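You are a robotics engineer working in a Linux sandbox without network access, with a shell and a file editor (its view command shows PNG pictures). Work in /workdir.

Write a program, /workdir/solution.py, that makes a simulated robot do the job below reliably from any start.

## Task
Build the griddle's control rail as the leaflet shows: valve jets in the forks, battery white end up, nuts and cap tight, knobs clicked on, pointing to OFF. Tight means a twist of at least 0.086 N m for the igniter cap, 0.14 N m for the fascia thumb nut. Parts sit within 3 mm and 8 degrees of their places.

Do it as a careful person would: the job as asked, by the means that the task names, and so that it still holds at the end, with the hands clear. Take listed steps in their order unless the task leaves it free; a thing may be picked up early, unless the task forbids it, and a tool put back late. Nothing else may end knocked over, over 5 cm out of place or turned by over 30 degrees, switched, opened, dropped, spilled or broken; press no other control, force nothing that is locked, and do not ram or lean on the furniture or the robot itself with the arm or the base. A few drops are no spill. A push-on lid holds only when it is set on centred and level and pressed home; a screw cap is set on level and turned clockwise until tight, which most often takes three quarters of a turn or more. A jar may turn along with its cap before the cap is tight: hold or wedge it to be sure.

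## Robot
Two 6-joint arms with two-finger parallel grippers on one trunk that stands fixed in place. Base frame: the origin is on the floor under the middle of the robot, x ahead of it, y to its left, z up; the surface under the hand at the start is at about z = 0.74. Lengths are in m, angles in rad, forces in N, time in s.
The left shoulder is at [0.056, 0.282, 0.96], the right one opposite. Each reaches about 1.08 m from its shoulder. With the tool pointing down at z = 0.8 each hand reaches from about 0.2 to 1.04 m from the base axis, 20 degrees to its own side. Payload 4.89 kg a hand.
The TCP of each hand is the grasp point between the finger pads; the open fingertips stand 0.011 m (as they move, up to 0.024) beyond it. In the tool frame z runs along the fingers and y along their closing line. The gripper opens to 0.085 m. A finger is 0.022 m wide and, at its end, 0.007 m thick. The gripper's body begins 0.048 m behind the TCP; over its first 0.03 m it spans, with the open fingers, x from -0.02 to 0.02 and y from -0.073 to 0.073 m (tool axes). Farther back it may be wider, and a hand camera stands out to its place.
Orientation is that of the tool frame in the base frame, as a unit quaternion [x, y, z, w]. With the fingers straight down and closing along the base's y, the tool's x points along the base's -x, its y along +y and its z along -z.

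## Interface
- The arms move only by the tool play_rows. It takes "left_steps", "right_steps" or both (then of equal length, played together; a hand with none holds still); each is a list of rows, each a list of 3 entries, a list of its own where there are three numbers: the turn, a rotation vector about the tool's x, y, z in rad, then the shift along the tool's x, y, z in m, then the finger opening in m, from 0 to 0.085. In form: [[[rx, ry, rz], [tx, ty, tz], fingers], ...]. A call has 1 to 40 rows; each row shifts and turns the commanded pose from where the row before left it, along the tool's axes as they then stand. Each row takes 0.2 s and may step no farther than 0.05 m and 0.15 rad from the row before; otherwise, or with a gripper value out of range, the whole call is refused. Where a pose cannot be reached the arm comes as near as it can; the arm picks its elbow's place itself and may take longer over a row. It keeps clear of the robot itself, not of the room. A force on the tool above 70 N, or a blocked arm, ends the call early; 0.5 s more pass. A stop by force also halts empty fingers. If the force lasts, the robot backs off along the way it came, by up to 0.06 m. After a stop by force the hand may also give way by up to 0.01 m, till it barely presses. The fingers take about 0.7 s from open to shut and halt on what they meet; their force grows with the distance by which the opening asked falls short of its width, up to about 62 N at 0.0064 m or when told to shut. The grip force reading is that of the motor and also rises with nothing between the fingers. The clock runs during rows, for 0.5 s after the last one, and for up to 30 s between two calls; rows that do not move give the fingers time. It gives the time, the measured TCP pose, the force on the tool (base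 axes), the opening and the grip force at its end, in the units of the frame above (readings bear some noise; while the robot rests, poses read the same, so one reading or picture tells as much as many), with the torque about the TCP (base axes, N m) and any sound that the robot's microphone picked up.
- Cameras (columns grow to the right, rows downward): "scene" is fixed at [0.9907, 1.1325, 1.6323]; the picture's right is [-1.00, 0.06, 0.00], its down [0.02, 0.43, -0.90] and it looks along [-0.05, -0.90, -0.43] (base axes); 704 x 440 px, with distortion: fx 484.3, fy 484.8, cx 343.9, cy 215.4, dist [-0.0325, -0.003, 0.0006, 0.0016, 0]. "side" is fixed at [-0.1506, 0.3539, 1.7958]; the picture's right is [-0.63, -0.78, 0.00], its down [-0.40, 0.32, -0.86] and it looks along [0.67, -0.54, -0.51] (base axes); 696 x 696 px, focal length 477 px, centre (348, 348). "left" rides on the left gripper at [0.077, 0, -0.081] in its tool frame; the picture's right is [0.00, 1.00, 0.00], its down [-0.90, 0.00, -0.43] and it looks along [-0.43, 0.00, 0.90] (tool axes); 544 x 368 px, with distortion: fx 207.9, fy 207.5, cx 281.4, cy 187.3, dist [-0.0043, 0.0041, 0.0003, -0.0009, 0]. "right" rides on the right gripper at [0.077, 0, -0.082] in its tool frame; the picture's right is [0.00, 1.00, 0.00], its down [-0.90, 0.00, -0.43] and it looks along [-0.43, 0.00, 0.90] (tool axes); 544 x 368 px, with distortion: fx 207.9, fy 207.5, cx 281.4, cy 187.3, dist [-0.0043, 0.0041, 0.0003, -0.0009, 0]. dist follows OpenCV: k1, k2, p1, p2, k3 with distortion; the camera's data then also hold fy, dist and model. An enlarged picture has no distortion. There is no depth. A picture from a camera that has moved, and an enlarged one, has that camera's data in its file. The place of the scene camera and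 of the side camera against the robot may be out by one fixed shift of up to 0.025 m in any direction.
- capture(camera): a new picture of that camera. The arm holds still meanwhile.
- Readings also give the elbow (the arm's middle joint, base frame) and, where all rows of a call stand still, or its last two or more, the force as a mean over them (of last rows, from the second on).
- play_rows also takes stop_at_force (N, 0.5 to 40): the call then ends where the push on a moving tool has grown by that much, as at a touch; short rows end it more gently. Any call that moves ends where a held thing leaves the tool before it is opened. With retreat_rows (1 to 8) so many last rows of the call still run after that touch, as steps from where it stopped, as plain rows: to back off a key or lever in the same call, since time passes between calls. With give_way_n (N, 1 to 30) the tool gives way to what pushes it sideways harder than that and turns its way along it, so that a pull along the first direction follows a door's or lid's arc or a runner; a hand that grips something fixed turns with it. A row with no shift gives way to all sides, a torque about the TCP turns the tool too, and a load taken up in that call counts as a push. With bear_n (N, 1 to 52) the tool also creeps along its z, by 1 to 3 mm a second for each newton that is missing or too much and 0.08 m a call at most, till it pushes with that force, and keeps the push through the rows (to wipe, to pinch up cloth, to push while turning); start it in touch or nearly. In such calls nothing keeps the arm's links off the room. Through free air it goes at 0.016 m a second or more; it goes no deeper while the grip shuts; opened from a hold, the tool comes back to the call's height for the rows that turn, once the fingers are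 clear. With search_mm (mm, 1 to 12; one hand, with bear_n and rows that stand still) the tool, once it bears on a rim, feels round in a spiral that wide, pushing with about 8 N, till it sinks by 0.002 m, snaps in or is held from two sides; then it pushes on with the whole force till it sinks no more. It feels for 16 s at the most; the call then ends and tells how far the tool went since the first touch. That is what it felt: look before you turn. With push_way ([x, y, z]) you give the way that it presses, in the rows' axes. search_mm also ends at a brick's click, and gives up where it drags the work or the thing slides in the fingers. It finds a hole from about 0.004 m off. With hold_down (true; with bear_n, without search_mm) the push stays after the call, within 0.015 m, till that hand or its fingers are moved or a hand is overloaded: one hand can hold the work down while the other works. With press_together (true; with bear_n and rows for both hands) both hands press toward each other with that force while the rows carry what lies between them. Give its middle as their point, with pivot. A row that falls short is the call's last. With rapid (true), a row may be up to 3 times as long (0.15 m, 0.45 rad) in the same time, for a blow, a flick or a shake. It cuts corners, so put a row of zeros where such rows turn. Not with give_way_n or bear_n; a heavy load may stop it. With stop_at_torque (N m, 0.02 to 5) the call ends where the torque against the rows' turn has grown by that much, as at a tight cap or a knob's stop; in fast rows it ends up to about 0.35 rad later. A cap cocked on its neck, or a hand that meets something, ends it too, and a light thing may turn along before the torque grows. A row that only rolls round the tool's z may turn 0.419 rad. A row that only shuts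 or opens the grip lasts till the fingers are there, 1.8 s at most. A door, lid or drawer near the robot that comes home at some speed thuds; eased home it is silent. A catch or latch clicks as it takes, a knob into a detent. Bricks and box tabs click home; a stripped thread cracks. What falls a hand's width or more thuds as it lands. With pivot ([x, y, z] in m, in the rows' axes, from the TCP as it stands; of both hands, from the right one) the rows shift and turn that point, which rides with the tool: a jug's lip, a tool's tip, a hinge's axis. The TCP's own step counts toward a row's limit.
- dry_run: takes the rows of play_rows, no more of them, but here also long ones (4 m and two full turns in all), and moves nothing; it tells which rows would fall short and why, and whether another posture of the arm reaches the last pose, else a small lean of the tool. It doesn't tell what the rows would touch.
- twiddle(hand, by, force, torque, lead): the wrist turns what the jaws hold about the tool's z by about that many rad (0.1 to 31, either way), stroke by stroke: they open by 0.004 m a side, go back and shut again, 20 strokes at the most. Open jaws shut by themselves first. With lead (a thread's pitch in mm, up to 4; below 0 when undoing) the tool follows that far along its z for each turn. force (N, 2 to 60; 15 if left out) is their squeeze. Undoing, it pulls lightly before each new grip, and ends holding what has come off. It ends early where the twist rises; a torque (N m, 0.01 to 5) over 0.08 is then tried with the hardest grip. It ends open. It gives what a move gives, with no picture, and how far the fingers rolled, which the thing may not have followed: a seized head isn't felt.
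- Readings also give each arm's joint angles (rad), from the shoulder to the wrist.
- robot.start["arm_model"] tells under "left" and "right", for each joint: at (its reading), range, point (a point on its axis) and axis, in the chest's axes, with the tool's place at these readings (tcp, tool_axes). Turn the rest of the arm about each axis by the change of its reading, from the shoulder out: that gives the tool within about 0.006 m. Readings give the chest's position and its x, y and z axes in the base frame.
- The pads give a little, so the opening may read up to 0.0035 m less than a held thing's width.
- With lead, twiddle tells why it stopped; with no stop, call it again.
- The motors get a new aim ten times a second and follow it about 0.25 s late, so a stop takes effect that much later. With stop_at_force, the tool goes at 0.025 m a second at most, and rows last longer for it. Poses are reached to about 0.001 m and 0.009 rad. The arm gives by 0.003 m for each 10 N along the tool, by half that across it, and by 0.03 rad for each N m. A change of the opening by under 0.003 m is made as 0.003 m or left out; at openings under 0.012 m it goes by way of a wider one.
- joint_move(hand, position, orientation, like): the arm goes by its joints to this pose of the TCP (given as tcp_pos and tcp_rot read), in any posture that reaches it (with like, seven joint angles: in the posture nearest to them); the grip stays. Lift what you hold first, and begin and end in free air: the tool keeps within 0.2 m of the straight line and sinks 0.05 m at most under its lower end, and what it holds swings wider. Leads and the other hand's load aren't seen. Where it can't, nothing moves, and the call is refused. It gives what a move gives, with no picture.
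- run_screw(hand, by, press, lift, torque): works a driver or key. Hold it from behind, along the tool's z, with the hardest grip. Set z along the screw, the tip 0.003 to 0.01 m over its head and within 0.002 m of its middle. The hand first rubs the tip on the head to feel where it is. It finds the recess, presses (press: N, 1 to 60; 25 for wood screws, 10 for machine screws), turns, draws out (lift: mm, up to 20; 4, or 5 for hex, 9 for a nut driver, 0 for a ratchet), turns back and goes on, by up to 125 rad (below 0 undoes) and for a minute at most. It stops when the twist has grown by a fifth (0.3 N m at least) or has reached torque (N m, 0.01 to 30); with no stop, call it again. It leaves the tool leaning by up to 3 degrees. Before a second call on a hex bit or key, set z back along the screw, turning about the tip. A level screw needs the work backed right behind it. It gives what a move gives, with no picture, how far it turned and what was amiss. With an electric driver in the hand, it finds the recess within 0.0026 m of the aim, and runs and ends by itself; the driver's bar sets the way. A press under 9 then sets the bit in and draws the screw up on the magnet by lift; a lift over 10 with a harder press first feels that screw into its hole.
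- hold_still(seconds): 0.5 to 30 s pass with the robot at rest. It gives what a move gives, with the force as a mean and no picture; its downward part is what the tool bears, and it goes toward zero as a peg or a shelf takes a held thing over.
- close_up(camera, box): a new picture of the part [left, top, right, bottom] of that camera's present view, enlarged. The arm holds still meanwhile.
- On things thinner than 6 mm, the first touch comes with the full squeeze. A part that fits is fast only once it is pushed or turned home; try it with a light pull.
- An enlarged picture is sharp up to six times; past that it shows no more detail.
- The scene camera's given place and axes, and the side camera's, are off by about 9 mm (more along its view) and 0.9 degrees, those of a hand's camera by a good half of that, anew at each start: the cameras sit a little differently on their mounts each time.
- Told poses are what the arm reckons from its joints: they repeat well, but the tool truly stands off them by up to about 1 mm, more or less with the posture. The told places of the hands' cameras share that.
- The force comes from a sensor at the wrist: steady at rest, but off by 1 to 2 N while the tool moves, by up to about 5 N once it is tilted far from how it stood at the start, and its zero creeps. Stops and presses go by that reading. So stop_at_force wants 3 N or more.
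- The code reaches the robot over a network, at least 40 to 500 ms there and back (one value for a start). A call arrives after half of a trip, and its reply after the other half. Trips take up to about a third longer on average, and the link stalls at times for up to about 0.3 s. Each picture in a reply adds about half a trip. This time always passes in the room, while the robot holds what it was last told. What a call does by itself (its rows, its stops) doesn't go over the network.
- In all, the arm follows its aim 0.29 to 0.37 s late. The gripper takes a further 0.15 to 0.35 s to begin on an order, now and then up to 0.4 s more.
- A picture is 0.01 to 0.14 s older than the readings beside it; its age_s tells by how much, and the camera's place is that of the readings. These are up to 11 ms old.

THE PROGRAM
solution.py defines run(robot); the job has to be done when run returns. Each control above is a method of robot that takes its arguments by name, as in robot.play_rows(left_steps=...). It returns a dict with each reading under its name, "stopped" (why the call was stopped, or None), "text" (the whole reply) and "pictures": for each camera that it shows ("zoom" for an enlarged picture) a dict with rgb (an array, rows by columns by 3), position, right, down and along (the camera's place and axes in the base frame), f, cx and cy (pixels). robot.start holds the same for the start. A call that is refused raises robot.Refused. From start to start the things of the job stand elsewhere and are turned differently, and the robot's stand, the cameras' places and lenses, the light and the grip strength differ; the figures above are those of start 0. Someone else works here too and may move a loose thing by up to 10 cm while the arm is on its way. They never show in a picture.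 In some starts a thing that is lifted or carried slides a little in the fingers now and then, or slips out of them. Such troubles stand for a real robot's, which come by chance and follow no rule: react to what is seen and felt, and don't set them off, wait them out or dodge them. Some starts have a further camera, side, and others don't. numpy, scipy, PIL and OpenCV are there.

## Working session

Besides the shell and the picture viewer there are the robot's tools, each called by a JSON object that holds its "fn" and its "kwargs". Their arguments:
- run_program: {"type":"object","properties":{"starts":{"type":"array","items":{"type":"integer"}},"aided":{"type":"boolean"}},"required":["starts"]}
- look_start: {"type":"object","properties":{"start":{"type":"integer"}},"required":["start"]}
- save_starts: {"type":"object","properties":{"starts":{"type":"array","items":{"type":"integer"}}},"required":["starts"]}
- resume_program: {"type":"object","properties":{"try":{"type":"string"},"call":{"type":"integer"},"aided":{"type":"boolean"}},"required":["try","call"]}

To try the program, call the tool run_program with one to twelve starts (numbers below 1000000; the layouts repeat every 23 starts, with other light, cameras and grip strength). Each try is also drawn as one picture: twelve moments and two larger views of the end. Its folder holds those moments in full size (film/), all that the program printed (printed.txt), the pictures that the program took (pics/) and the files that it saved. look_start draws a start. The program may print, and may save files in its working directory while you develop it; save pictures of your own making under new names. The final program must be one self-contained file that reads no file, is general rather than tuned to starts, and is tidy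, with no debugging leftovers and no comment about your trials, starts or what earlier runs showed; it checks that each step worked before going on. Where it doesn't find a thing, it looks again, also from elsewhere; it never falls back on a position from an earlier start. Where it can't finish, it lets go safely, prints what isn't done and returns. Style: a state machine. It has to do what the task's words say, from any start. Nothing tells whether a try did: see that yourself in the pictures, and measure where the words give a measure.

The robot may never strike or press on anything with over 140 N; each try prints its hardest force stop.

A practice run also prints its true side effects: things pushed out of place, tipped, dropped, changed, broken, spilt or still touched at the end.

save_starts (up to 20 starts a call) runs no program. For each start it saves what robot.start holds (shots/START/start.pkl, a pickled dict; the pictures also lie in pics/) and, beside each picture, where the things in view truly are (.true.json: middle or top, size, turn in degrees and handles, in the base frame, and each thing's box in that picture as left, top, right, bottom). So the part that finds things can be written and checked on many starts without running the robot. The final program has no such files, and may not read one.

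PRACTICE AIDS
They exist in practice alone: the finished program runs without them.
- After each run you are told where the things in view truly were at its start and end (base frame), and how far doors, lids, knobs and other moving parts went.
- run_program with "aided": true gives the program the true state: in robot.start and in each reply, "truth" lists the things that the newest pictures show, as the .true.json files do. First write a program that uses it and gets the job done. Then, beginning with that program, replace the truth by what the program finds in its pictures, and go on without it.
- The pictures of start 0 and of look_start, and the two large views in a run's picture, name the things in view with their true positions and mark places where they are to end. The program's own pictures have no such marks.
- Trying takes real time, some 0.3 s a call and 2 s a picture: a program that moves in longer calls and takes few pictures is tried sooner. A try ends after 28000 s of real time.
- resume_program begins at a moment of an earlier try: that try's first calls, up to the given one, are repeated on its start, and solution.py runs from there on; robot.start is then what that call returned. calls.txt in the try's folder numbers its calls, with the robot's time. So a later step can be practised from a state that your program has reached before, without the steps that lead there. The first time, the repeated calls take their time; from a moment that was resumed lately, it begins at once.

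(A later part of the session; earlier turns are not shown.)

```bash
cd /workdir; python3 -c "
import json,glob,pickle
for s in range(30):
    T={}
    for f in glob.glob(f'shots/{s}/pics/*.true.json'):
        for t in json.load(open(f))['things']:
            T[(t['name'],tuple(t['centre']))]=t
    d=pickle.load(open(f'shots/{s}/start.pkl','rb'))
    print('--- start',s,len(T),list(d['pictures']),d['left_tcp_pos'],d['right_tcp_pos'],d['chest position'])
    for k in sorted(T):
        t=T[k]
        if t['tilt']!=0 or t['name'] in('gas rail','control fascia') or t['foot_top_z'][0] not in (0.74,0.752): print('  ',t['name'],t['centre'],t['yaw'],t['tilt'],t['foot_top_z'])
"
```

```text
--- start 0 15 ['scene', 'right', 'left', 'side'] [0.6543, 0.2699, 1.1021] [0.6496, -0.3174, 1.1002] [0.0001, 0.0002, 0.9601]
   control fascia [0.925, -0.065, 0.757] -90.0 0 [0.752, 0.763]
   gas rail [0.795, -0.052, 0.798] -90.0 0 [0.752, 0.844]
--- start 1 15 ['scene', 'right', 'left', 'side'] [0.5006, 0.2526, 1.0764] [0.6246, -0.2221, 1.0866] [-0.0001, -0.0001, 0.96]
   control fascia [0.975, -0.015, 0.757] -90.0 0 [0.752, 0.763]
   gas rail [0.845, -0.002, 0.798] -90.0 0 [0.752, 0.844]
--- start 2 14 ['scene', 'right', 'left', 'side'] [0.6279, 0.1807, 1.0917] [0.5459, -0.3323, 1.1013] [-0.0001, -0.0, 0.9601]
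   control fascia [0.925, -0.115, 0.757] -90.0 0 [0.752, 0.763]
--- start 3 15 ['scene', 'right', 'left', 'side'] [0.6308, 0.2505, 1.0892] [0.6544, -0.2909, 1.0945] [0.0001, -0.0, 0.96]
   control fascia [0.925, -0.015, 0.757] -90.0 0 [0.752, 0.763]
   fascia thumb nut [0.636, 0.018, 0.75] -92.0 53 [0.736, 0.764]
   gas rail [0.795, -0.002, 0.798] -90.0 0 [0.752, 0.844]
   gas valve [0.813, 0.291, 0.767] 68.0 78 [0.75, 0.784]
   igniter cap [0.599, -0.113, 0.754] 24.0 180 [0.74, 0.768]
--- start 4 14 ['scene', 'right', 'left', 'side'] [0.5856, 0.2497, 1.1037] [0.54, -0.2989, 1.1039] [0.0, -0.0001, 0.9602]
   control fascia [0.961, -0.076, 0.752] 92.0 12 [0.74, 0.764]
--- start 5 15 ['scene', 'right', 'left', 'side'] [0.5742, 0.2604, 1.0708] [0.6195, -0.2433, 1.0596] [0.0, -0.0001, 0.9598]
   burner knob [0.72, -0.396, 0.76] -35.0 29 [0.736, 0.784]
   control fascia [0.902, 0.073, 0.757] 92.0 0 [0.752, 0.763]
   fascia thumb nut [0.626, 0.006, 0.751] 92.0 90 [0.739, 0.763]
   gas rail [0.795, 0.048, 0.798] -90.0 0 [0.752, 0.844]
--- start 6 14 ['scene', 'right', 'left', 'side'] [0.5352, 0.1665, 1.0722] [0.6374, -0.3855, 1.1194] [0.0001, 0.0001, 0.9601]
   control fascia [0.96, -0.139, 0.752] 90.0 12 [0.74, 0.763]
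--- start 7 15 ['scene', 'right', 'left', 'side'] [0.5592, 0.2334, 1.1148] [0.6571, -0.3734, 1.1026] [0.0, -0.0001, 0.9601]
   burner knob [0.633, -0.407, 0.759] -35.0 28 [0.736, 0.783]
   control fascia [0.925, -0.115, 0.757] -90.0 0 [0.752, 0.763]
   fascia thumb nut [0.634, -0.111, 0.749] -64.0 24 [0.736, 0.761]
   gas rail [0.795, -0.102, 0.798] -90.0 0 [0.752, 0.844]
--- start 8 16 ['scene', 'right', 'left', 'side'] [0.5373, 0.1608, 1.1076] [0.6045, -0.3335, 1.0104] [0.0002, -0.0, 0.9601]
   control fascia [0.925, -0.165, 0.757] -90.0 0 [0.752, 0.763]
   gas rail [0.795, -0.152, 0.798] -90.0 0 [0.752, 0.844]
   igniter cap [0.59, -0.308, 0.754] -155.0 180 [0.74, 0.768]
--- start 9 14 ['scene', 'right', 'left', 'side'] [0.5479, 0.1174, 1.0524] [0.5657, -0.3053, 1.0988] [0.0001, 0.0001, 0.9599]
   burner knob [0.678, -0.372, 0.758] -134.0 22 [0.737, 0.78]
   burner knob [0.775, -0.548, 0.759] 160.0 28 [0.736, 0.782]
   control fascia [0.975, -0.115, 0.757] -90.0 0 [0.752, 0.763]
--- start 10 15 ['scene', 'right', 'left', 'side'] [0.5436, 0.137, 1.0808] [0.6569, -0.45, 1.0736] [-0.0002, 0.0, 0.96]
   burner knob [0.747, -0.594, 0.76] 8.0 33 [0.738, 0.783]
   control fascia [0.925, -0.165, 0.757] -90.0 0 [0.752, 0.763]
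   gas rail [0.795, -0.152, 0.798] -90.0 0 [0.752, 0.844]
--- start 11 14 ['scene', 'right', 'left', 'side'] [0.5336, 0.1715, 1.1028] [0.6696, -0.3861, 1.0835] [-0.0001, -0.0001, 0.9599]
   burner knob [0.634, -0.405, 0.759] 87.0 31 [0.738, 0.781]
   burner knob [0.677, -0.493, 0.761] -62.0 40 [0.735, 0.786]
   control fascia [0.947, -0.022, 0.757] 95.0 0 [0.752, 0.763]
   igniter battery [0.62, 0.005, 0.747] 88.0 90 [0.737, 0.757]
--- start 12 16 ['scene', 'right', 'left', 'side'] [0.6554, 0.2914, 1.0234] [0.5446, -0.1278, 1.0903] [-0.0001, -0.0001, 0.9599]
   control fascia [0.925, 0.035, 0.757] -90.0 0 [0.752, 0.763]
   fascia thumb nut [0.634, 0.069, 0.749] 5.0 24 [0.737, 0.76]
   gas rail [0.795, 0.048, 0.798] -90.0 0 [0.752, 0.844]
   igniter battery [0.618, -0.111, 0.747] -87.0 90 [0.737, 0.757]
   igniter cap [0.593, 0.003, 0.754] -162.0 180 [0.74, 0.768]
--- start 13 14 ['scene', 'right', 'left', 'side'] [0.5931, 0.307, 1.0854] [0.5719, -0.2642, 1.0579] [0.0001, 0.0001, 0.9601]
   control fascia [0.992, 0.031, 0.757] 93.0 0 [0.752, 0.763]
--- start 14 15 ['scene', 'right', 'left', 'side'] [0.5516, 0.2679, 1.0888] [0.5422, -0.1408, 1.0785] [0.0002, -0.0001, 0.9601]
   burner knob [0.749, -0.42, 0.755] -158.0 109 [0.728, 0.781]
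   control fascia [0.929, 0.013, 0.757] 84.0 0 [0.752, 0.763]
   fascia thumb nut [0.637, 0.024, 0.751] -90.0 90 [0.737, 0.765]
   gas rail [0.795, 0.048, 0.798] -90.0 0 [0.752, 0.844]
   igniter cap [0.626, -0.038, 0.754] -90.0 90 [0.738, 0.771]
--- start 15 14 ['scene', 'right', 'left', 'side'] [0.5248, 0.1966, 1.1042] [0.5199, -0.2091, 1.0581] [-0.0001, -0.0, 0.9601]
   control fascia [0.975, -0.065, 0.757] -90.0 0 [0.752, 0.763]
   igniter battery [0.668, -0.029, 0.747] -92.0 90 [0.739, 0.755]
--- start 16 15 ['scene', 'right', 'left', 'side'] [0.6059, 0.18, 1.0836] [0.5334, -0.3008, 1.0819] [0.0, 0.0, 0.9599]
   control fascia [0.923, -0.187, 0.757] -98.0 0 [0.752, 0.763]
   gas rail [0.795, -0.052, 0.798] -90.0 0 [0.752, 0.844]
   gas valve [0.671, 0.258, 0.763] 20.0 90 [0.752, 0.774]
   igniter cap [0.588, -0.126, 0.754] 73.0 180 [0.74, 0.768]
--- start 17 16 ['scene', 'right', 'left', 'side'] [0.5599, 0.2465, 1.0513] [0.6943, -0.2853, 1.0421] [0.0002, 0.0001, 0.9601]
   burner knob [0.693, -0.572, 0.755] -156.0 109 [0.728, 0.782]
   control fascia [0.925, -0.115, 0.757] -90.0 0 [0.752, 0.763]
   gas rail [0.795, -0.102, 0.798] -90.0 0 [0.752, 0.844]
   gas valve [0.703, 0.246, 0.783] 5.0 4 [0.751, 0.815]
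   igniter cap [0.616, -0.178, 0.755] 86.0 90 [0.738, 0.771]
--- start 18 15 ['scene', 'right', 'left', 'side'] [0.5237, 0.199, 1.0891] [0.5669, -0.2713, 1.077] [0.0002, -0.0, 0.9601]
   burner knob [0.79, -0.548, 0.759] -44.0 26 [0.736, 0.782]
   control fascia [0.975, -0.115, 0.757] -90.0 0 [0.752, 0.763]
   gas rail [0.845, -0.102, 0.798] -90.0 0 [0.752, 0.844]
--- start 19 15 ['scene', 'right', 'left', 'side'] [0.5279, 0.1875, 1.0218] [0.6072, -0.4043, 1.0573] [0.0001, 0.0, 0.9601]
   control fascia [1.011, -0.244, 0.752] -90.0 12 [0.74, 0.763]
   gas rail [0.845, -0.152, 0.798] -90.0 0 [0.752, 0.844]
--- start 20 14 ['scene', 'right', 'left', 'side'] [0.6183, 0.3113, 1.0567] [0.5364, -0.1631, 1.0834] [-0.0001, 0.0001, 0.96]
   control fascia [0.972, 0.011, 0.757] 95.0 0 [0.752, 0.763]
--- start 21 16 ['scene', 'right', 'left', 'side'] [0.5445, 0.1333, 1.0918] [0.5624, -0.2889, 1.0154] [0.0002, 0.0001, 0.9601]
   control fascia [0.975, -0.115, 0.757] -90.0 0 [0.752, 0.763]
   gas rail [0.845, -0.102, 0.798] -90.0 0 [0.752, 0.844]
   gas valve [0.874, 0.153, 0.783] 69.0 2 [0.752, 0.815]
   igniter battery [0.67, -0.154, 0.747] 90.0 90 [0.737, 0.757]
--- start 22 15 ['scene', 'right', 'left', 'side'] [0.6479, 0.2563, 1.0681] [0.5251, -0.1963, 1.0983] [-0.0, 0.0001, 0.96]
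   burner knob [0.749, -0.448, 0.759] -6.0 26 [0.738, 0.78]
   burner knob [0.881, -0.445, 0.76] 115.0 33 [0.736, 0.783]
   control fascia [0.975, -0.015, 0.757] -90.0 0 [0.752, 0.763]
   fascia thumb nut [0.687, 0.04, 0.751] 90.0 90 [0.739, 0.763]
   gas rail [0.845, -0.002, 0.798] -90.0 0 [0.752, 0.844]
   igniter cap [0.637, -0.021, 0.754] 35.0 180 [0.74, 0.768]
--- start 23 16 ['scene', 'right', 'left', 'side'] [0.6109, 0.1752, 1.0578] [0.5512, -0.3059, 1.0798] [0.0001, -0.0001, 0.9599]
   control fascia [0.925, -0.065, 0.757] -90.0 0 [0.752, 0.763]
   gas rail [0.795, -0.052, 0.798] -90.0 0 [0.752, 0.844]
--- start 24 14 ['scene', 'right', 'left', 'side'] [0.5198, 0.2095, 1.0659] [0.5333, -0.1736, 1.0793] [-0.0001, 0.0, 0.9601]
   control fascia [0.975, -0.015, 0.757] -90.0 0 [0.752, 0.763]
--- start 25 15 ['scene', 'right', 'left', 'side'] [0.5918, 0.1524, 1.0394] [0.62, -0.344, 1.0983] [0.0, 0.0001, 0.96]
   control fascia [0.925, -0.115, 0.757] -90.0 0 [0.752, 0.763]
   gas rail [0.795, -0.102, 0.798] -90.0 0 [0.752, 0.844]
--- start 26 15 ['scene', 'right', 'left', 'side'] [0.5096, 0.2332, 1.1072] [0.5313, -0.1792, 1.0862] [0.0001, 0.0001, 0.9598]
   control fascia [0.925, -0.015, 0.757] -90.0 0 [0.752, 0.763]
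   fascia thumb nut [0.636, 0.018, 0.75] -92.0 53 [0.736, 0.764]
   gas rail [0.795, -0.002, 0.798] -90.0 0 [0.752, 0.844]
   gas valve [0.813, 0.291, 0.767] 68.0 78 [0.75, 0.784]
   igniter cap [0.599, -0.113, 0.754] 24.0 180 [0.74, 0.768]
--- start 27 16 ['scene', 'right', 'left', 'side'] [0.6749, 0.1927, 1.0205] [0.6191, -0.2614, 1.0484] [-0.0, -0.0, 0.96]
   control fascia [0.961, -0.076, 0.752] 92.0 12 [0.74, 0.764]
   gas rail [0.795, -0.102, 0.798] -90.0 0 [0.752, 0.844]
--- start 28 16 ['scene', 'right', 'left', 'side'] [0.6474, 0.2897, 1.03] [0.5864, -0.2125, 1.0218] [-0.0001, 0.0, 0.9598]
   burner knob [0.72, -0.396, 0.76] -35.0 29 [0.736, 0.784]
   control fascia [0.902, 0.073, 0.757] 92.0 0 [0.752, 0.763]
   fascia thumb nut [0.626, 0.006, 0.751] 92.0 90 [0.739, 0.763]
   gas rail [0.795, 0.048, 0.798] -90.0 0 [0.752, 0.844]
--- start 29 15 ['scene', 'right', 'left', 'side'] [0.5947, 0.2868, 1.0333] [0.5034, -0.2467, 1.084] [0.0001, -0.0001, 0.96]
   control fascia [0.96, -0.139, 0.752] 90.0 12 [0.74, 0.763]
   gas rail [0.795, -0.102, 0.798] -90.0 0 [0.752, 0.844]
```

```bash
mkdir -p /workdir/dev; cd /workdir; cat > dev/base0.py <<'EOF'
import numpy as np, cv2, pickle, os, sys, time
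from scipy.spatial.transform import Rotation as Rot
DOWN = Rot.from_quat([0,1,0,0]).as_matrix()
def Rz(a): return Rot.from_rotvec([0,0,a]).as_matrix()
def Ry(a): return Rot.from_rotvec([0,a,0]).as_matrix()
def Rx(a): return Rot.from_rotvec([a,0,0]).as_matrix()
class B:
    def __init__(s, robot):
        s.r=robot; s.last=robot.start; s.n=0
        s.op={h:min(0.085,s.last[h+'_opening']) for h in('left','right')}
    def pose(s,h):
        return np.array(s.last[h+'_tcp_pos']), Rot.from_quat(s.last[h+'_tcp_rot']).as_matrix()
    def rows(s,h,p,R,op,step=0.045,turn=0.14):
        p0,R0=s.pose(h)
        rv=Rot.from_matrix(R0.T@R).as_rotvec()
        n=int(max(1,np.ceil(np.linalg.norm(p-p0)/step),np.ceil(np.linalg.norm(rv)/turn)))
        out=[];Rc=R0
        for i in range(n):
            out.append([list(rv/n),list(Rc.T@(p-p0)/n),op])
            Rc=Rc@Rot.from_rotvec(rv/n).as_matrix()
        return out
    def move(s,h,p,R=None,op=None,step=0.045,**k):
        if R is None: R=s.pose(h)[1]
        if op is not None: s.op[h]=op
        p=np.array(p,float)
        rows=s.rows(h,p,R,s.op[h],step)
        for i in range(0,len(rows),40):
            s.last=s.r.play_rows(**{h+'_steps':rows[i:i+40]},**k)
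        q,Q=s.pose(h)
        print('move',h,np.round(p,4),'err',np.round((q-p)*1000,1),round(np.degrees(Rot.from_matrix(Q.T@R).magnitude()),2),s.last['stopped'],s.last['time'],list(s.last['pictures']))
        return s.last
    def zoom(s,cam,box):
        r=s.r.close_up(camera=cam,box=box); return r
EOF
cat dev/base0.py > solution.py; cat >> solution.py <<'EOF'
def run(robot):
    print(os.getcwd(), os.listdir('.'), sys.version, os.path.exists('/workdir/dev'), os.cpu_count())
    b=B(robot)
    r=b.move('left',[0.65,0.45,1.1],DOWN)
    print(r['text'])
    r=b.move('right',[0.80,-0.05,1.05],DOWN@Ry(-0.5))
    r=robot.capture(camera='right'); print(r['text'], {k:{a:(v.shape if a=='rgb' else v) for a,v in p.items()} for k,p in r['pictures'].items()})
    r=b.move('right',[0.86,-0.05,1.0],Ry(-0.9)@DOWN)
    r=robot.capture(camera='right')
    r=robot.close_up(camera='right',box=[140,60,420,280]); print(r['text'], {k:{a:(v.shape if a=='rgb' else v) for a,v in p.items()} for k,p in r['pictures'].items()})
    r=b.move('right',[0.65,-0.45,1.1],DOWN)
    r=robot.close_up(camera='side',box=[110,320,290,460])
    r=robot.close_up(camera='scene',box=[310,230,480,420])
EOF
```

```text
(no output)
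```

{"fn": "run_program", "kwargs": {"starts": [0], "aided": true}}

```text
start 0: the program ran to its end; ended at 11 s after 9 calls; force stops 0; side effects: none; picture: runs/003_start0/film.png
truly, at the start (base frame, m): gas valve middle [0.934, 0.297, 0.783], turned -42.0 degrees; gas valve middle [0.751, 0.214, 0.783], turned 58.0 degrees; gas valve middle [0.658, 0.285, 0.783], turned 84.0 degrees; gas valve middle [0.839, 0.268, 0.783], turned 95.0 degrees; igniter barrel middle [0.699, 0.148, 0.778], turned -30.0 degrees; igniter battery middle [0.636, 0.017, 0.765], turned -115.0 degrees; control fascia middle [0.925, -0.065, 0.757], turned -90.0 degrees; burner knob middle [0.744, -0.505, 0.753], turned 88.0 degrees; burner knob middle [0.67, -0.471, 0.765], turned 120.0 degrees; burner knob middle [0.894, -0.357, 0.765], turned -160.0 degrees; burner knob middle [0.772, -0.454, 0.765], turned -91.0 degrees; igniter cap middle [0.608, -0.164, 0.754], turned -98.0 degrees; fascia thumb nut middle [0.631, -0.22, 0.747], turned 64.0 degrees; fascia thumb nut middle [0.67, -0.247, 0.759], turned -84.0 degrees; gas rail middle [0.795, -0.052, 0.798], turned -90.0 degrees
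truly, at the end (base frame, m): gas valve middle [0.934, 0.297, 0.783], turned -42.0 degrees; gas valve middle [0.751, 0.214, 0.783], turned 58.0 degrees; gas valve middle [0.658, 0.285, 0.783], turned 84.0 degrees; gas valve middle [0.839, 0.268, 0.783], turned 95.0 degrees; igniter barrel middle [0.699, 0.148, 0.778], turned -30.0 degrees; igniter battery middle [0.636, 0.017, 0.765], turned -115.0 degrees; control fascia middle [0.925, -0.065, 0.757], turned -90.0 degrees; burner knob middle [0.744, -0.505, 0.753], turned 88.0 degrees; burner knob middle [0.67, -0.471, 0.765], turned 120.0 degrees; burner knob middle [0.894, -0.357, 0.765], turned -160.0 degrees; burner knob middle [0.772, -0.454, 0.765], turned -91.0 degrees; igniter cap middle [0.608, -0.164, 0.754], turned -98.0 degrees; fascia thumb nut middle [0.631, -0.22, 0.747], turned 64.0 degrees; fascia thumb nut middle [0.67, -0.247, 0.759], turned -84.0 degrees
/workdir/runs/003_start0 ['.link', 'solution.py', 'printed.txt', 'pics'] 3.13.15 (main, Aug  5 2026, 12:25:43) [GCC 15.3.0] True 2
move left [0.65 0.45 1.1 ] err [-0.4  0.   0.4] 0.28 None 1.7 []
time: 1.7
left_tcp_pos: [0.6496, 0.45, 1.1004]
left_tcp_rot: [0.001, 1.0, -0.002, 0.001]
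left_ft_force: [0.5, -0.8, 0.4]
left_moment: [0.12, 0.05, 0.02]
left_opening: 0.0851
left_finger_force: 0.1
left_joint angles: [-0.281, 0.199, 0.0, 1.457, 1.658, 1.567, -0.283]
left_elbow: [0.143, 0.437, 1.3769]
right_tcp_pos: [0.6496, -0.3172, 1.1002]
right_tcp_rot: [0.001, 1.0, 0.0, 0.0]
right_ft_force: [0.2, -0.1, 0.1]
right_moment: [0.01, 0.04, 0.0]
right_opening: 0.0851
right_finger_force: 0.1
right_joint angles: [-0.054, 0.22, 0.0, 1.435, 1.653, 1.571, -0.052]
right_elbow: [0.153, -0.4181, 1.375]
left joints allow a turn about the tool's z of: [2.793, -3.316]
chest position: [0.0001, 0.0002, 0.9601]
chest axes: [[1.0, 0.0001, 0.0], [-0.0001, 1.0, 0.0], [0.0, 0.0, 1.0]]
move right [ 0.8  -0.05  1.05] err [ 0.4 -0.7  0.3] 0.12 None 4.7 []
taken {'right': {'position': array([ 0.693 , -0.0508,  1.0847]), 'right': array([2.7e-03, 1.0e+00, 1.0e-04]), 'down': array([ 0.588 , -0.0017,  0.8089]), 'along': array([ 0.8089, -0.0022, -0.588 ]), 'f': 207.9, 'cx': 281.4, 'cy': 187.3, 'fy': 207.5, 'dist': array([-0.0043,  0.0041,  0.0003, -0.0009,  0.    ]), 'model': 'radial', 'age_s': 0.032, 'rgb': (368, 544, 3)}}
move right [ 0.86 -0.05  1.  ] err [-0.1 -0.3  0. ] 0.17 None 6.2 []
1.68 times; it has an f, cx and cy of its own {'zoom': {'position': array([ 0.7471, -0.0504,  0.9898]), 'right': array([ 0.0015,  1.    , -0.0016]), 'down': array([0.2231, 0.0012, 0.9748]), 'along': array([ 0.9748, -0.0018, -0.2231]), 'f': 349.2, 'cx': 273.7, 'cy': 214.8, 'age_s': 0.046, 'rgb': (371, 544, 3)}}
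move right [ 0.65 -0.45  1.1 ] err [ 1.4  0.5 -1.5] 0.26 None 10.2 []
```

```bash
cd /workdir; ls -la runs runs/003_start0 runs/003_start0/*; cat runs/003_start0/calls.txt | cut -c1-200
```

```text
-rw-r--r-- 1 agent agent     158 Jan  1  1970 runs/003_start0/calls.txt
-rw-r--r-- 1 agent agent 1392342 Jan  1  1970 runs/003_start0/film.png
-rw-r--r-- 1 agent agent    1859 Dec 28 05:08 runs/003_start0/printed.txt
-rw-r--r-- 1 agent agent    2381 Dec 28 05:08 runs/003_start0/solution.py

runs:
total 12
drwxr-xr-x 3 agent agent 4096 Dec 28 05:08 .
drwxr-xr-x 7 agent agent 4096 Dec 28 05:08 ..
drwxr-xr-x 4 agent agent 4096 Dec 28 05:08 003_start0

runs/003_start0:
total 1388
drwxr-xr-x 4 agent agent    4096 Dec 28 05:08 .
drwxr-xr-x 3 agent agent    4096 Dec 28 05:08 ..
-rw-r--r-- 1 agent agent     158 Jan  1  1970 calls.txt
drwxr-xr-x 2 agent agent    4096 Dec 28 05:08 film
-rw-r--r-- 1 agent agent 1392342 Jan  1  1970 film.png
drwxr-xr-x 2 agent agent    4096 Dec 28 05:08 pics
-rw-r--r-- 1 agent agent    1859 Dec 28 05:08 printed.txt
-rw-r--r-- 1 agent agent    2381 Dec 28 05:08 solution.py

runs/003_start0/film:
total 4484
drwxr-xr-x 2 agent agent   4096 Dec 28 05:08 .
drwxr-xr-x 4 agent agent   4096 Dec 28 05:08 ..
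-rw-r--r-- 1 agent agent 388343 Jan  1  1970 00_0s.png
-rw-r--r-- 1 agent agent 388343 Jan  1  1970 01_0s.png
-rw-r--r-- 1 agent agent 388343 Jan  1  1970 02_0s.png
-rw-r--r-- 1 agent agent 372545 Jan  1  1970 03_6s.png
-rw-r--r-- 1 agent agent 372545 Jan  1  1970 04_6s.png
-rw-r--r-- 1 agent agent 372545 Jan  1  1970 05_6s.png
-rw-r--r-- 1 agent agent 372545 Jan  1  1970 06_6s.png
-rw-r--r-- 1 agent agent 372545 Jan  1  1970 07_6s.png
-rw-r--r-- 1 agent agent 372545 Jan  1  1970 08_6s.png
-rw-r--r-- 1 agent agent 391470 Jan  1  1970 09_11s.png
-rw-r--r-- 1 agent agent 391470 Jan  1  1970 10_11s.png
-rw-r--r-- 1 agent agent 391470 Jan  1  1970 11_11s.png

runs/003_start0/pics:
total 4156
drwxr-xr-x 2 agent agent   4096 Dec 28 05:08 .
drwxr-xr-x 4 agent agent   4096 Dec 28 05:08 ..
-rw-r--r-- 1 agent agent    270 Jan  1  1970 000_left.json
-rw-r--r-- 1 agent agent 318117 Jan  1  1970 000_left.png
-rw-r--r-- 1 agent agent    275 Jan  1  1970 000_right.json
-rw-r--r-- 1 agent agent 291301 Jan  1  1970 000_right.png
-rw-r--r-- 1 agent agent    276 Jan  1  1970 000_scene.json
-rw-r--r-- 1 agent agent 583811 Jan  1  1970 000_scene.png
-rw-r--r-- 1 agent agent    200 Jan  1  1970 000_side.json
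-rw-r--r-- 1 agent agent 816595 Jan  1  1970 000_side.png
-rw-r--r-- 1 agent agent    273 Jan  1  1970 003_right.json
-rw-r--r-- 1 agent agent 289871 Jan  1  1970 003_right.png
-rw-r--r-- 1 agent agent    276 Jan  1  1970 006_right.json
-rw-r--r-- 1 agent agent 285211 Jan  1  1970 006_right.png
-rw-r--r-- 1 agent agent    197 Jan  1  1970 007_zoom.json
-rw-r--r-- 1 agent agent 300099 Jan  1  1970 007_zoom.png
-rw-r--r-- 1 agent agent    201 Jan  1  1970 009_zoom.json
-rw-r--r-- 1 agent agent 753616 Jan  1  1970 009_zoom.png
-rw-r--r-- 1 agent agent    199 Jan  1  1970 010_zoom.json
-rw-r--r-- 1 agent agent 555891 Jan  1  1970 010_zoom.png
1 1.7 s play_rows
2 4.7 s play_rows
3 4.8 s capture
4 6.2 s play_rows
5 6.3 s capture
6 6.4 s close_up
7 10.2 s play_rows
8 10.3 s close_up
9 10.4 s close_up
```

View /workdir/runs/003_start0/film.png

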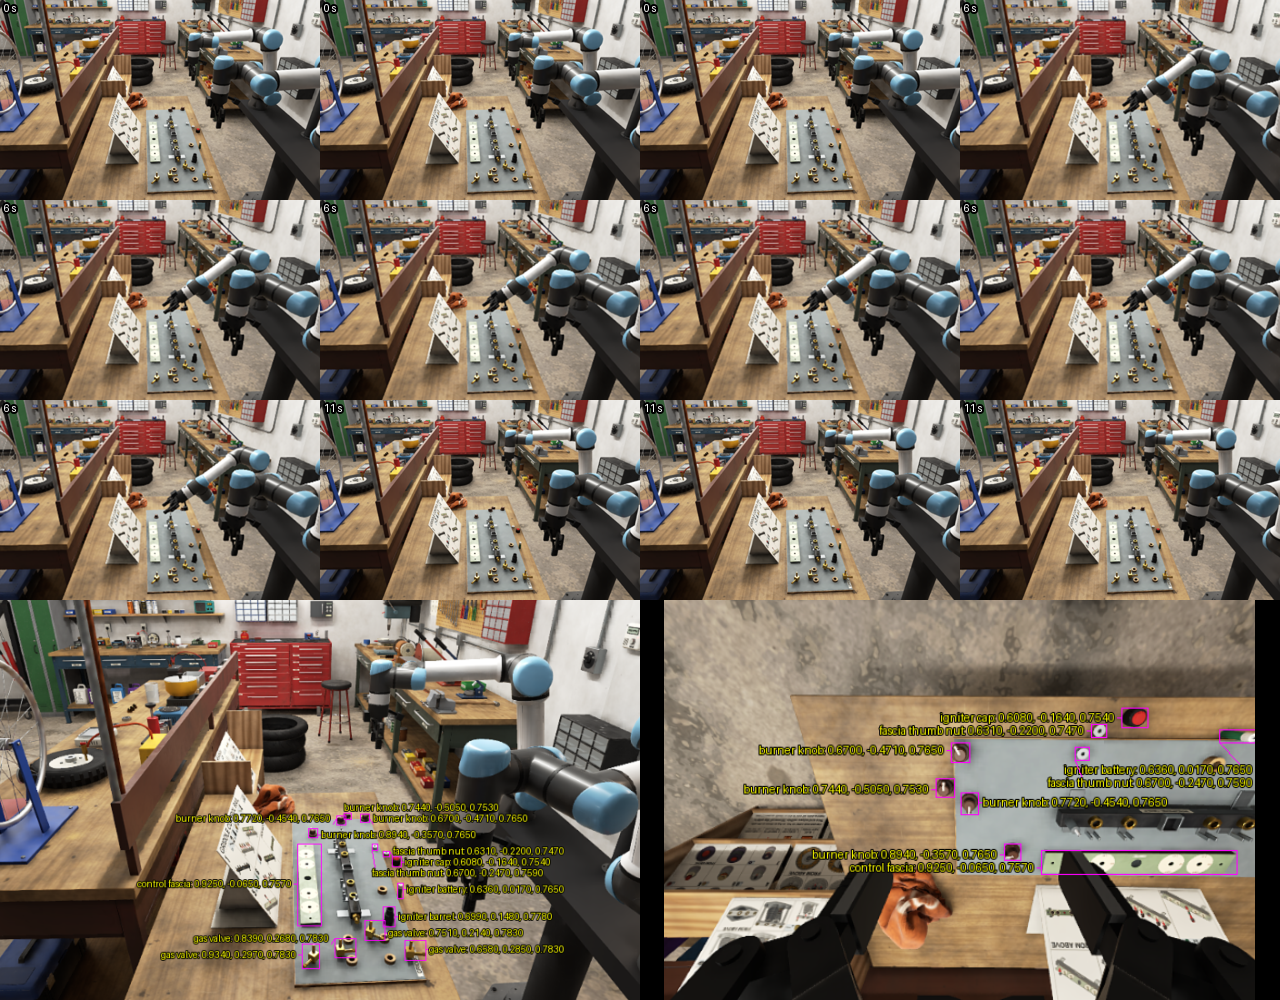

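View /workdir/runs/003_start0/pics/009_zoom.png

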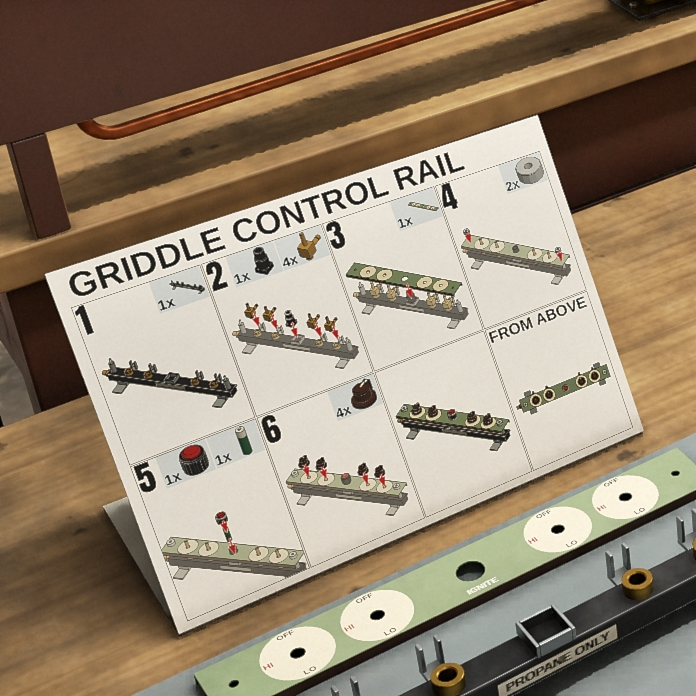

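View /workdir/runs/003_start0/pics/003_right.png

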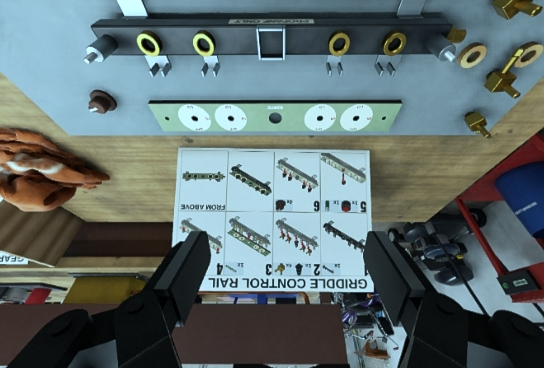

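```bash
cd /workdir; cat >> dev/base0.py <<'EOF'
def proj(pic,P):
    d=np.array(P,float)-pic['position']
    z=d@pic['along']
    return np.array([pic['cx']+pic['f']*(d@pic['right'])/z, pic['cy']+pic['f']*(d@pic['down'])/z]), z
CAMP=np.array([0.077,0,-0.0815]); 
def campic(b,h):
    p,R=b.pose(h)
    return dict(position=p+R@CAMP,right=R@[0,1,0],down=R@[-0.903,0,-0.4295],along=R@[-0.4295,0,0.903],f=207.9,cx=281.4,cy=187.3)
def zoomat(b,h,P,half,name):
    uv,z=proj(campic(b,h),P)
    w=half*207.9/z
    box=[int(uv[0]-w*1.478),int(uv[1]-w),int(uv[0]+w*1.478),int(uv[1]+w)]
    box=[max(0,box[0]),max(0,box[1]),min(544,box[2]),min(368,box[3])]
    r=b.r.close_up(camera=h,box=box); p=r['pictures']['zoom']
    print(name,box,r['text'],p['rgb'].shape,p['f'])
    cv2.imwrite(name+'.png',p['rgb'][::-1,::-1,::-1])
    pickle.dump(p,open(name+'.pkl','wb'))
    return p
EOF
cat dev/base0.py > solution.py; cat >> solution.py <<'EOF'
def run(robot):
    b=B(robot)
    r=b.move('left',[0.65,0.45,1.1],DOWN)
    r=b.move('right',[0.86,-0.05,1.0],DOWN@Ry(-0.25))
    r=b.move('right',[0.95,-0.05,0.98],DOWN@Ry(-0.5))
    r=robot.capture(camera='right')
    r=b.move('right',[0.97,-0.05,0.97],DOWN@Ry(-0.65))
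    r=robot.capture(camera='right')
    for i,box in enumerate([[100,40,460,280]]):
        r=robot.close_up(camera='right',box=box)
    k=0
    for y in (0,70,140):
        for x in (130,205,280,355):
            r=robot.close_up(camera='right',box=[x-10,y+20,x+105,y+98]); k+=1
EOF
```

```text
(no output)
```

{"fn": "run_program", "kwargs": {"starts": [0]}}

```text
start 0: the program ran to its end; ended at 9 s after 19 calls; force stops 0; side effects: none; picture: runs/004_start0/film.png
truly, at the start (base frame, m): gas valve middle [0.934, 0.297, 0.783], turned -42.0 degrees; gas valve middle [0.751, 0.214, 0.783], turned 58.0 degrees; gas valve middle [0.658, 0.285, 0.783], turned 84.0 degrees; gas valve middle [0.839, 0.268, 0.783], turned 95.0 degrees; igniter barrel middle [0.699, 0.148, 0.778], turned -30.0 degrees; igniter battery middle [0.636, 0.017, 0.765], turned -115.0 degrees; control fascia middle [0.925, -0.065, 0.757], turned -90.0 degrees; burner knob middle [0.744, -0.505, 0.753], turned 88.0 degrees; burner knob middle [0.67, -0.471, 0.765], turned 120.0 degrees; burner knob middle [0.894, -0.357, 0.765], turned -160.0 degrees; burner knob middle [0.772, -0.454, 0.765], turned -91.0 degrees; igniter cap middle [0.608, -0.164, 0.754], turned -98.0 degrees; fascia thumb nut middle [0.631, -0.22, 0.747], turned 64.0 degrees; fascia thumb nut middle [0.67, -0.247, 0.759], turned -84.0 degrees; gas rail middle [0.795, -0.052, 0.798], turned -90.0 degrees
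truly, at the end (base frame, m): gas valve middle [0.934, 0.297, 0.783], turned -42.0 degrees; gas valve middle [0.751, 0.214, 0.783], turned 58.0 degrees; gas valve middle [0.658, 0.285, 0.783], turned 84.0 degrees; gas valve middle [0.839, 0.268, 0.783], turned 95.0 degrees; igniter barrel middle [0.699, 0.148, 0.778], turned -30.0 degrees; igniter battery middle [0.636, 0.017, 0.765], turned -115.0 degrees; control fascia middle [0.925, -0.065, 0.757], turned -90.0 degrees; burner knob middle [0.744, -0.505, 0.753], turned 88.0 degrees; burner knob middle [0.67, -0.471, 0.765], turned 120.0 degrees; burner knob middle [0.894, -0.357, 0.765], turned -160.0 degrees; burner knob middle [0.772, -0.454, 0.765], turned -91.0 degrees; igniter cap middle [0.608, -0.164, 0.754], turned -98.0 degrees; fascia thumb nut middle [0.631, -0.22, 0.747], turned 64.0 degrees; fascia thumb nut middle [0.67, -0.247, 0.759], turned -84.0 degrees; griddle leaflet middle [1.112, -0.073, 0.873], turned -91.0 degrees; gas rail middle [0.795, -0.052, 0.798], turned -90.0 degrees
move left [0.65 0.45 1.1 ] err [-0.4  0.   0.4] 0.28 None 1.7 []
move right [ 0.86 -0.05  1.  ] err [-0.8 -0.3 -0.1] 0.27 None 4.0 []
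move right [ 0.95 -0.05  0.98] err [0.8 0.1 0.4] 0.36 None 5.6 []
move right [ 0.97 -0.05  0.97] err [-0.7 -0.2  0.2] 0.37 None 6.8 []
```

```bash
cd /workdir; cat > dev/mont.py <<'EOF'
#!/usr/bin/env python3
"""mont.py out cols scale [flip] files... : tile pictures"""
import sys,cv2,numpy as np,os
out=sys.argv[1];cols=int(sys.argv[2]);sc=float(sys.argv[3]);fs=sys.argv[4:]
flip=fs[0]=='flip'
if flip: fs=fs[1:]
ims=[]
for f in fs:
    im=cv2.imread(f)
    if flip: im=im[::-1,::-1].copy()
    im=cv2.resize(im,None,fx=sc,fy=sc,interpolation=cv2.INTER_AREA if sc<1 else cv2.INTER_CUBIC)
    cv2.putText(im,os.path.basename(f)[:-4],(3,14),0,0.45,(0,255,255),1)
    ims.append(im)
H=max(i.shape[0] for i in ims);W=max(i.shape[1] for i in ims)
rows=(len(ims)+cols-1)//cols
o=np.zeros((rows*H,cols*W,3),np.uint8)
for k,i in enumerate(ims):
    o[k//cols*H:k//cols*H+i.shape[0],k%cols*W:k%cols*W+i.shape[1]]=i
cv2.imwrite(out,o); print(o.shape)
EOF
chmod +x dev/mont.py; ls runs/004_start0/pics/*.png; cd runs/004_start0/pics; ../../../dev/mont.py /tmp/m.png 4 0.9 flip $(ls *zoom.png | tail -12 | tac)
```

```text
runs/004_start0/pics/000_left.png
runs/004_start0/pics/000_right.png
runs/004_start0/pics/000_scene.png
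runs/004_start0/pics/000_side.png
runs/004_start0/pics/005_right.png
runs/004_start0/pics/007_right.png
runs/004_start0/pics/008_zoom.png
runs/004_start0/pics/009_zoom.png
runs/004_start0/pics/010_zoom.png
runs/004_start0/pics/011_zoom.png
runs/004_start0/pics/012_zoom.png
runs/004_start0/pics/013_zoom.png
runs/004_start0/pics/014_zoom.png
runs/004_start0/pics/015_zoom.png
runs/004_start0/pics/016_zoom.png
runs/004_start0/pics/017_zoom.png
runs/004_start0/pics/018_zoom.png
runs/004_start0/pics/019_zoom.png
runs/004_start0/pics/020_zoom.png
(1002, 1960, 3)
```

View /tmp/m.png

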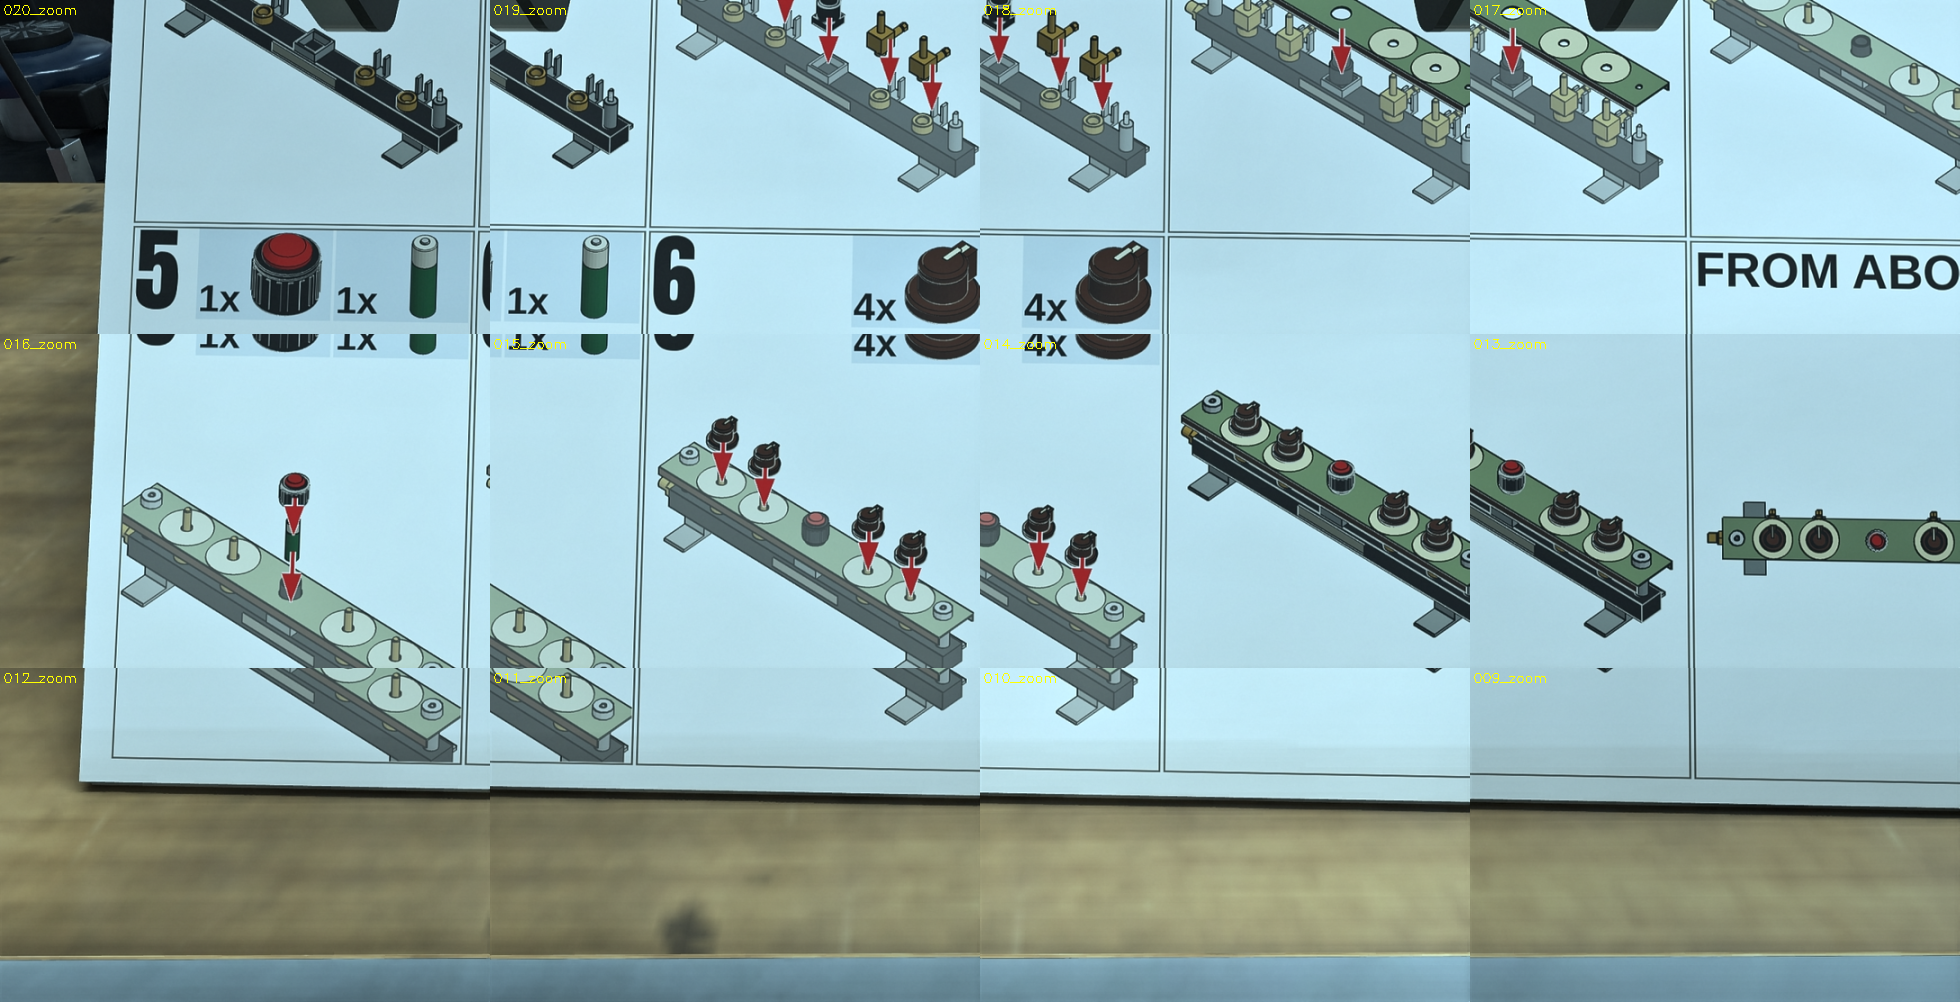

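```bash
cd /workdir; cat >> dev/base0.py <<'EOF'
def view(b,h,P,dist,tilt,yaw,half,name,off=0.0):
    """camera at dist from P; tool yawed by yaw and leaned so that the sight line is tilt off the vertical"""
    P=np.array(P,float)
    R=Rz(yaw)@DOWN@Ry(-tilt+off)
    d=Rz(yaw)@np.array([np.sin(tilt),0,-np.cos(tilt)])
    c=P-d*dist
    p=c-R@CAMP
    b.move(h,p,R)
    return zoomat(b,h,P,half,name)
EOF
cat dev/base0.py > solution.py; cat >> solution.py <<'EOF'
def run(robot):
    b=B(robot)
    def up(h):
        p,R=b.pose(h); b.move(h,[p[0],p[1],max(p[2],0.98)],R)
    h='left'
    for nm,P in (('valve',[0.658,0.285,0.783]),('barrel',[0.699,0.148,0.778])):
        view(b,h,P,0.17,0,0,0.04,nm+'_0')
        view(b,h,P,0.17,0.9,0,0.04,nm+'_1')
        up(h)
        view(b,h,P,0.17,0.9,-1.57,0.04,nm+'_2')
        up(h)
    view(b,h,[0.658,0.285,0.783],0.2,1.35,-0.1,0.04,'valve_3',0.3)
    up(h)
    view(b,h,[0.699,0.148,0.778],0.2,1.35,-0.1,0.04,'barrel_3',0.3)
    up(h)
    b.move(h,[0.65,0.45,1.1],DOWN)
    h='right'
    for nm,P,hf in (('bat',[0.636,0.017,0.765],0.035),('cap',[0.608,-0.164,0.754],0.025),('nut',[0.67,-0.247,0.759],0.022),('knob',[0.67,-0.471,0.765],0.027)):
        view(b,h,P,0.15,0,0,hf,nm+'_0')
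        view(b,h,P,0.17,0.9,0,hf,nm+'_1')
        view(b,h,P,0.17,1.4,0,hf,nm+'_2',0.3)
        up(h)
    for k,y in enumerate((-0.25,-0.18,-0.065,0.05,0.13)):
        view(b,h,[0.795,y,0.81],0.17,0,0,0.045,'rail%d_0'%k)
    for k,y in enumerate((-0.23,-0.065,0.12)):
        view(b,h,[0.795,y,0.81],0.2,1.0,0,0.05,'rail%d_1'%k,0.3)
    up(h)
    view(b,h,[0.795,-0.25,0.81],0.2,1.2,1.57,0.06,'rail_end',0.3)
    up(h)
    view(b,h,[0.925,-0.28,0.757],0.16,1.2,1.57,0.03,'fascia_end',0.35)
    up(h)
    view(b,h,[0.925,-0.22,0.757],0.16,0,0,0.045,'fascia_top')
    view(b,h,[0.925,-0.065,0.757],0.16,0,0,0.045,'fascia_mid')
EOF
```

```text
(no output)
```

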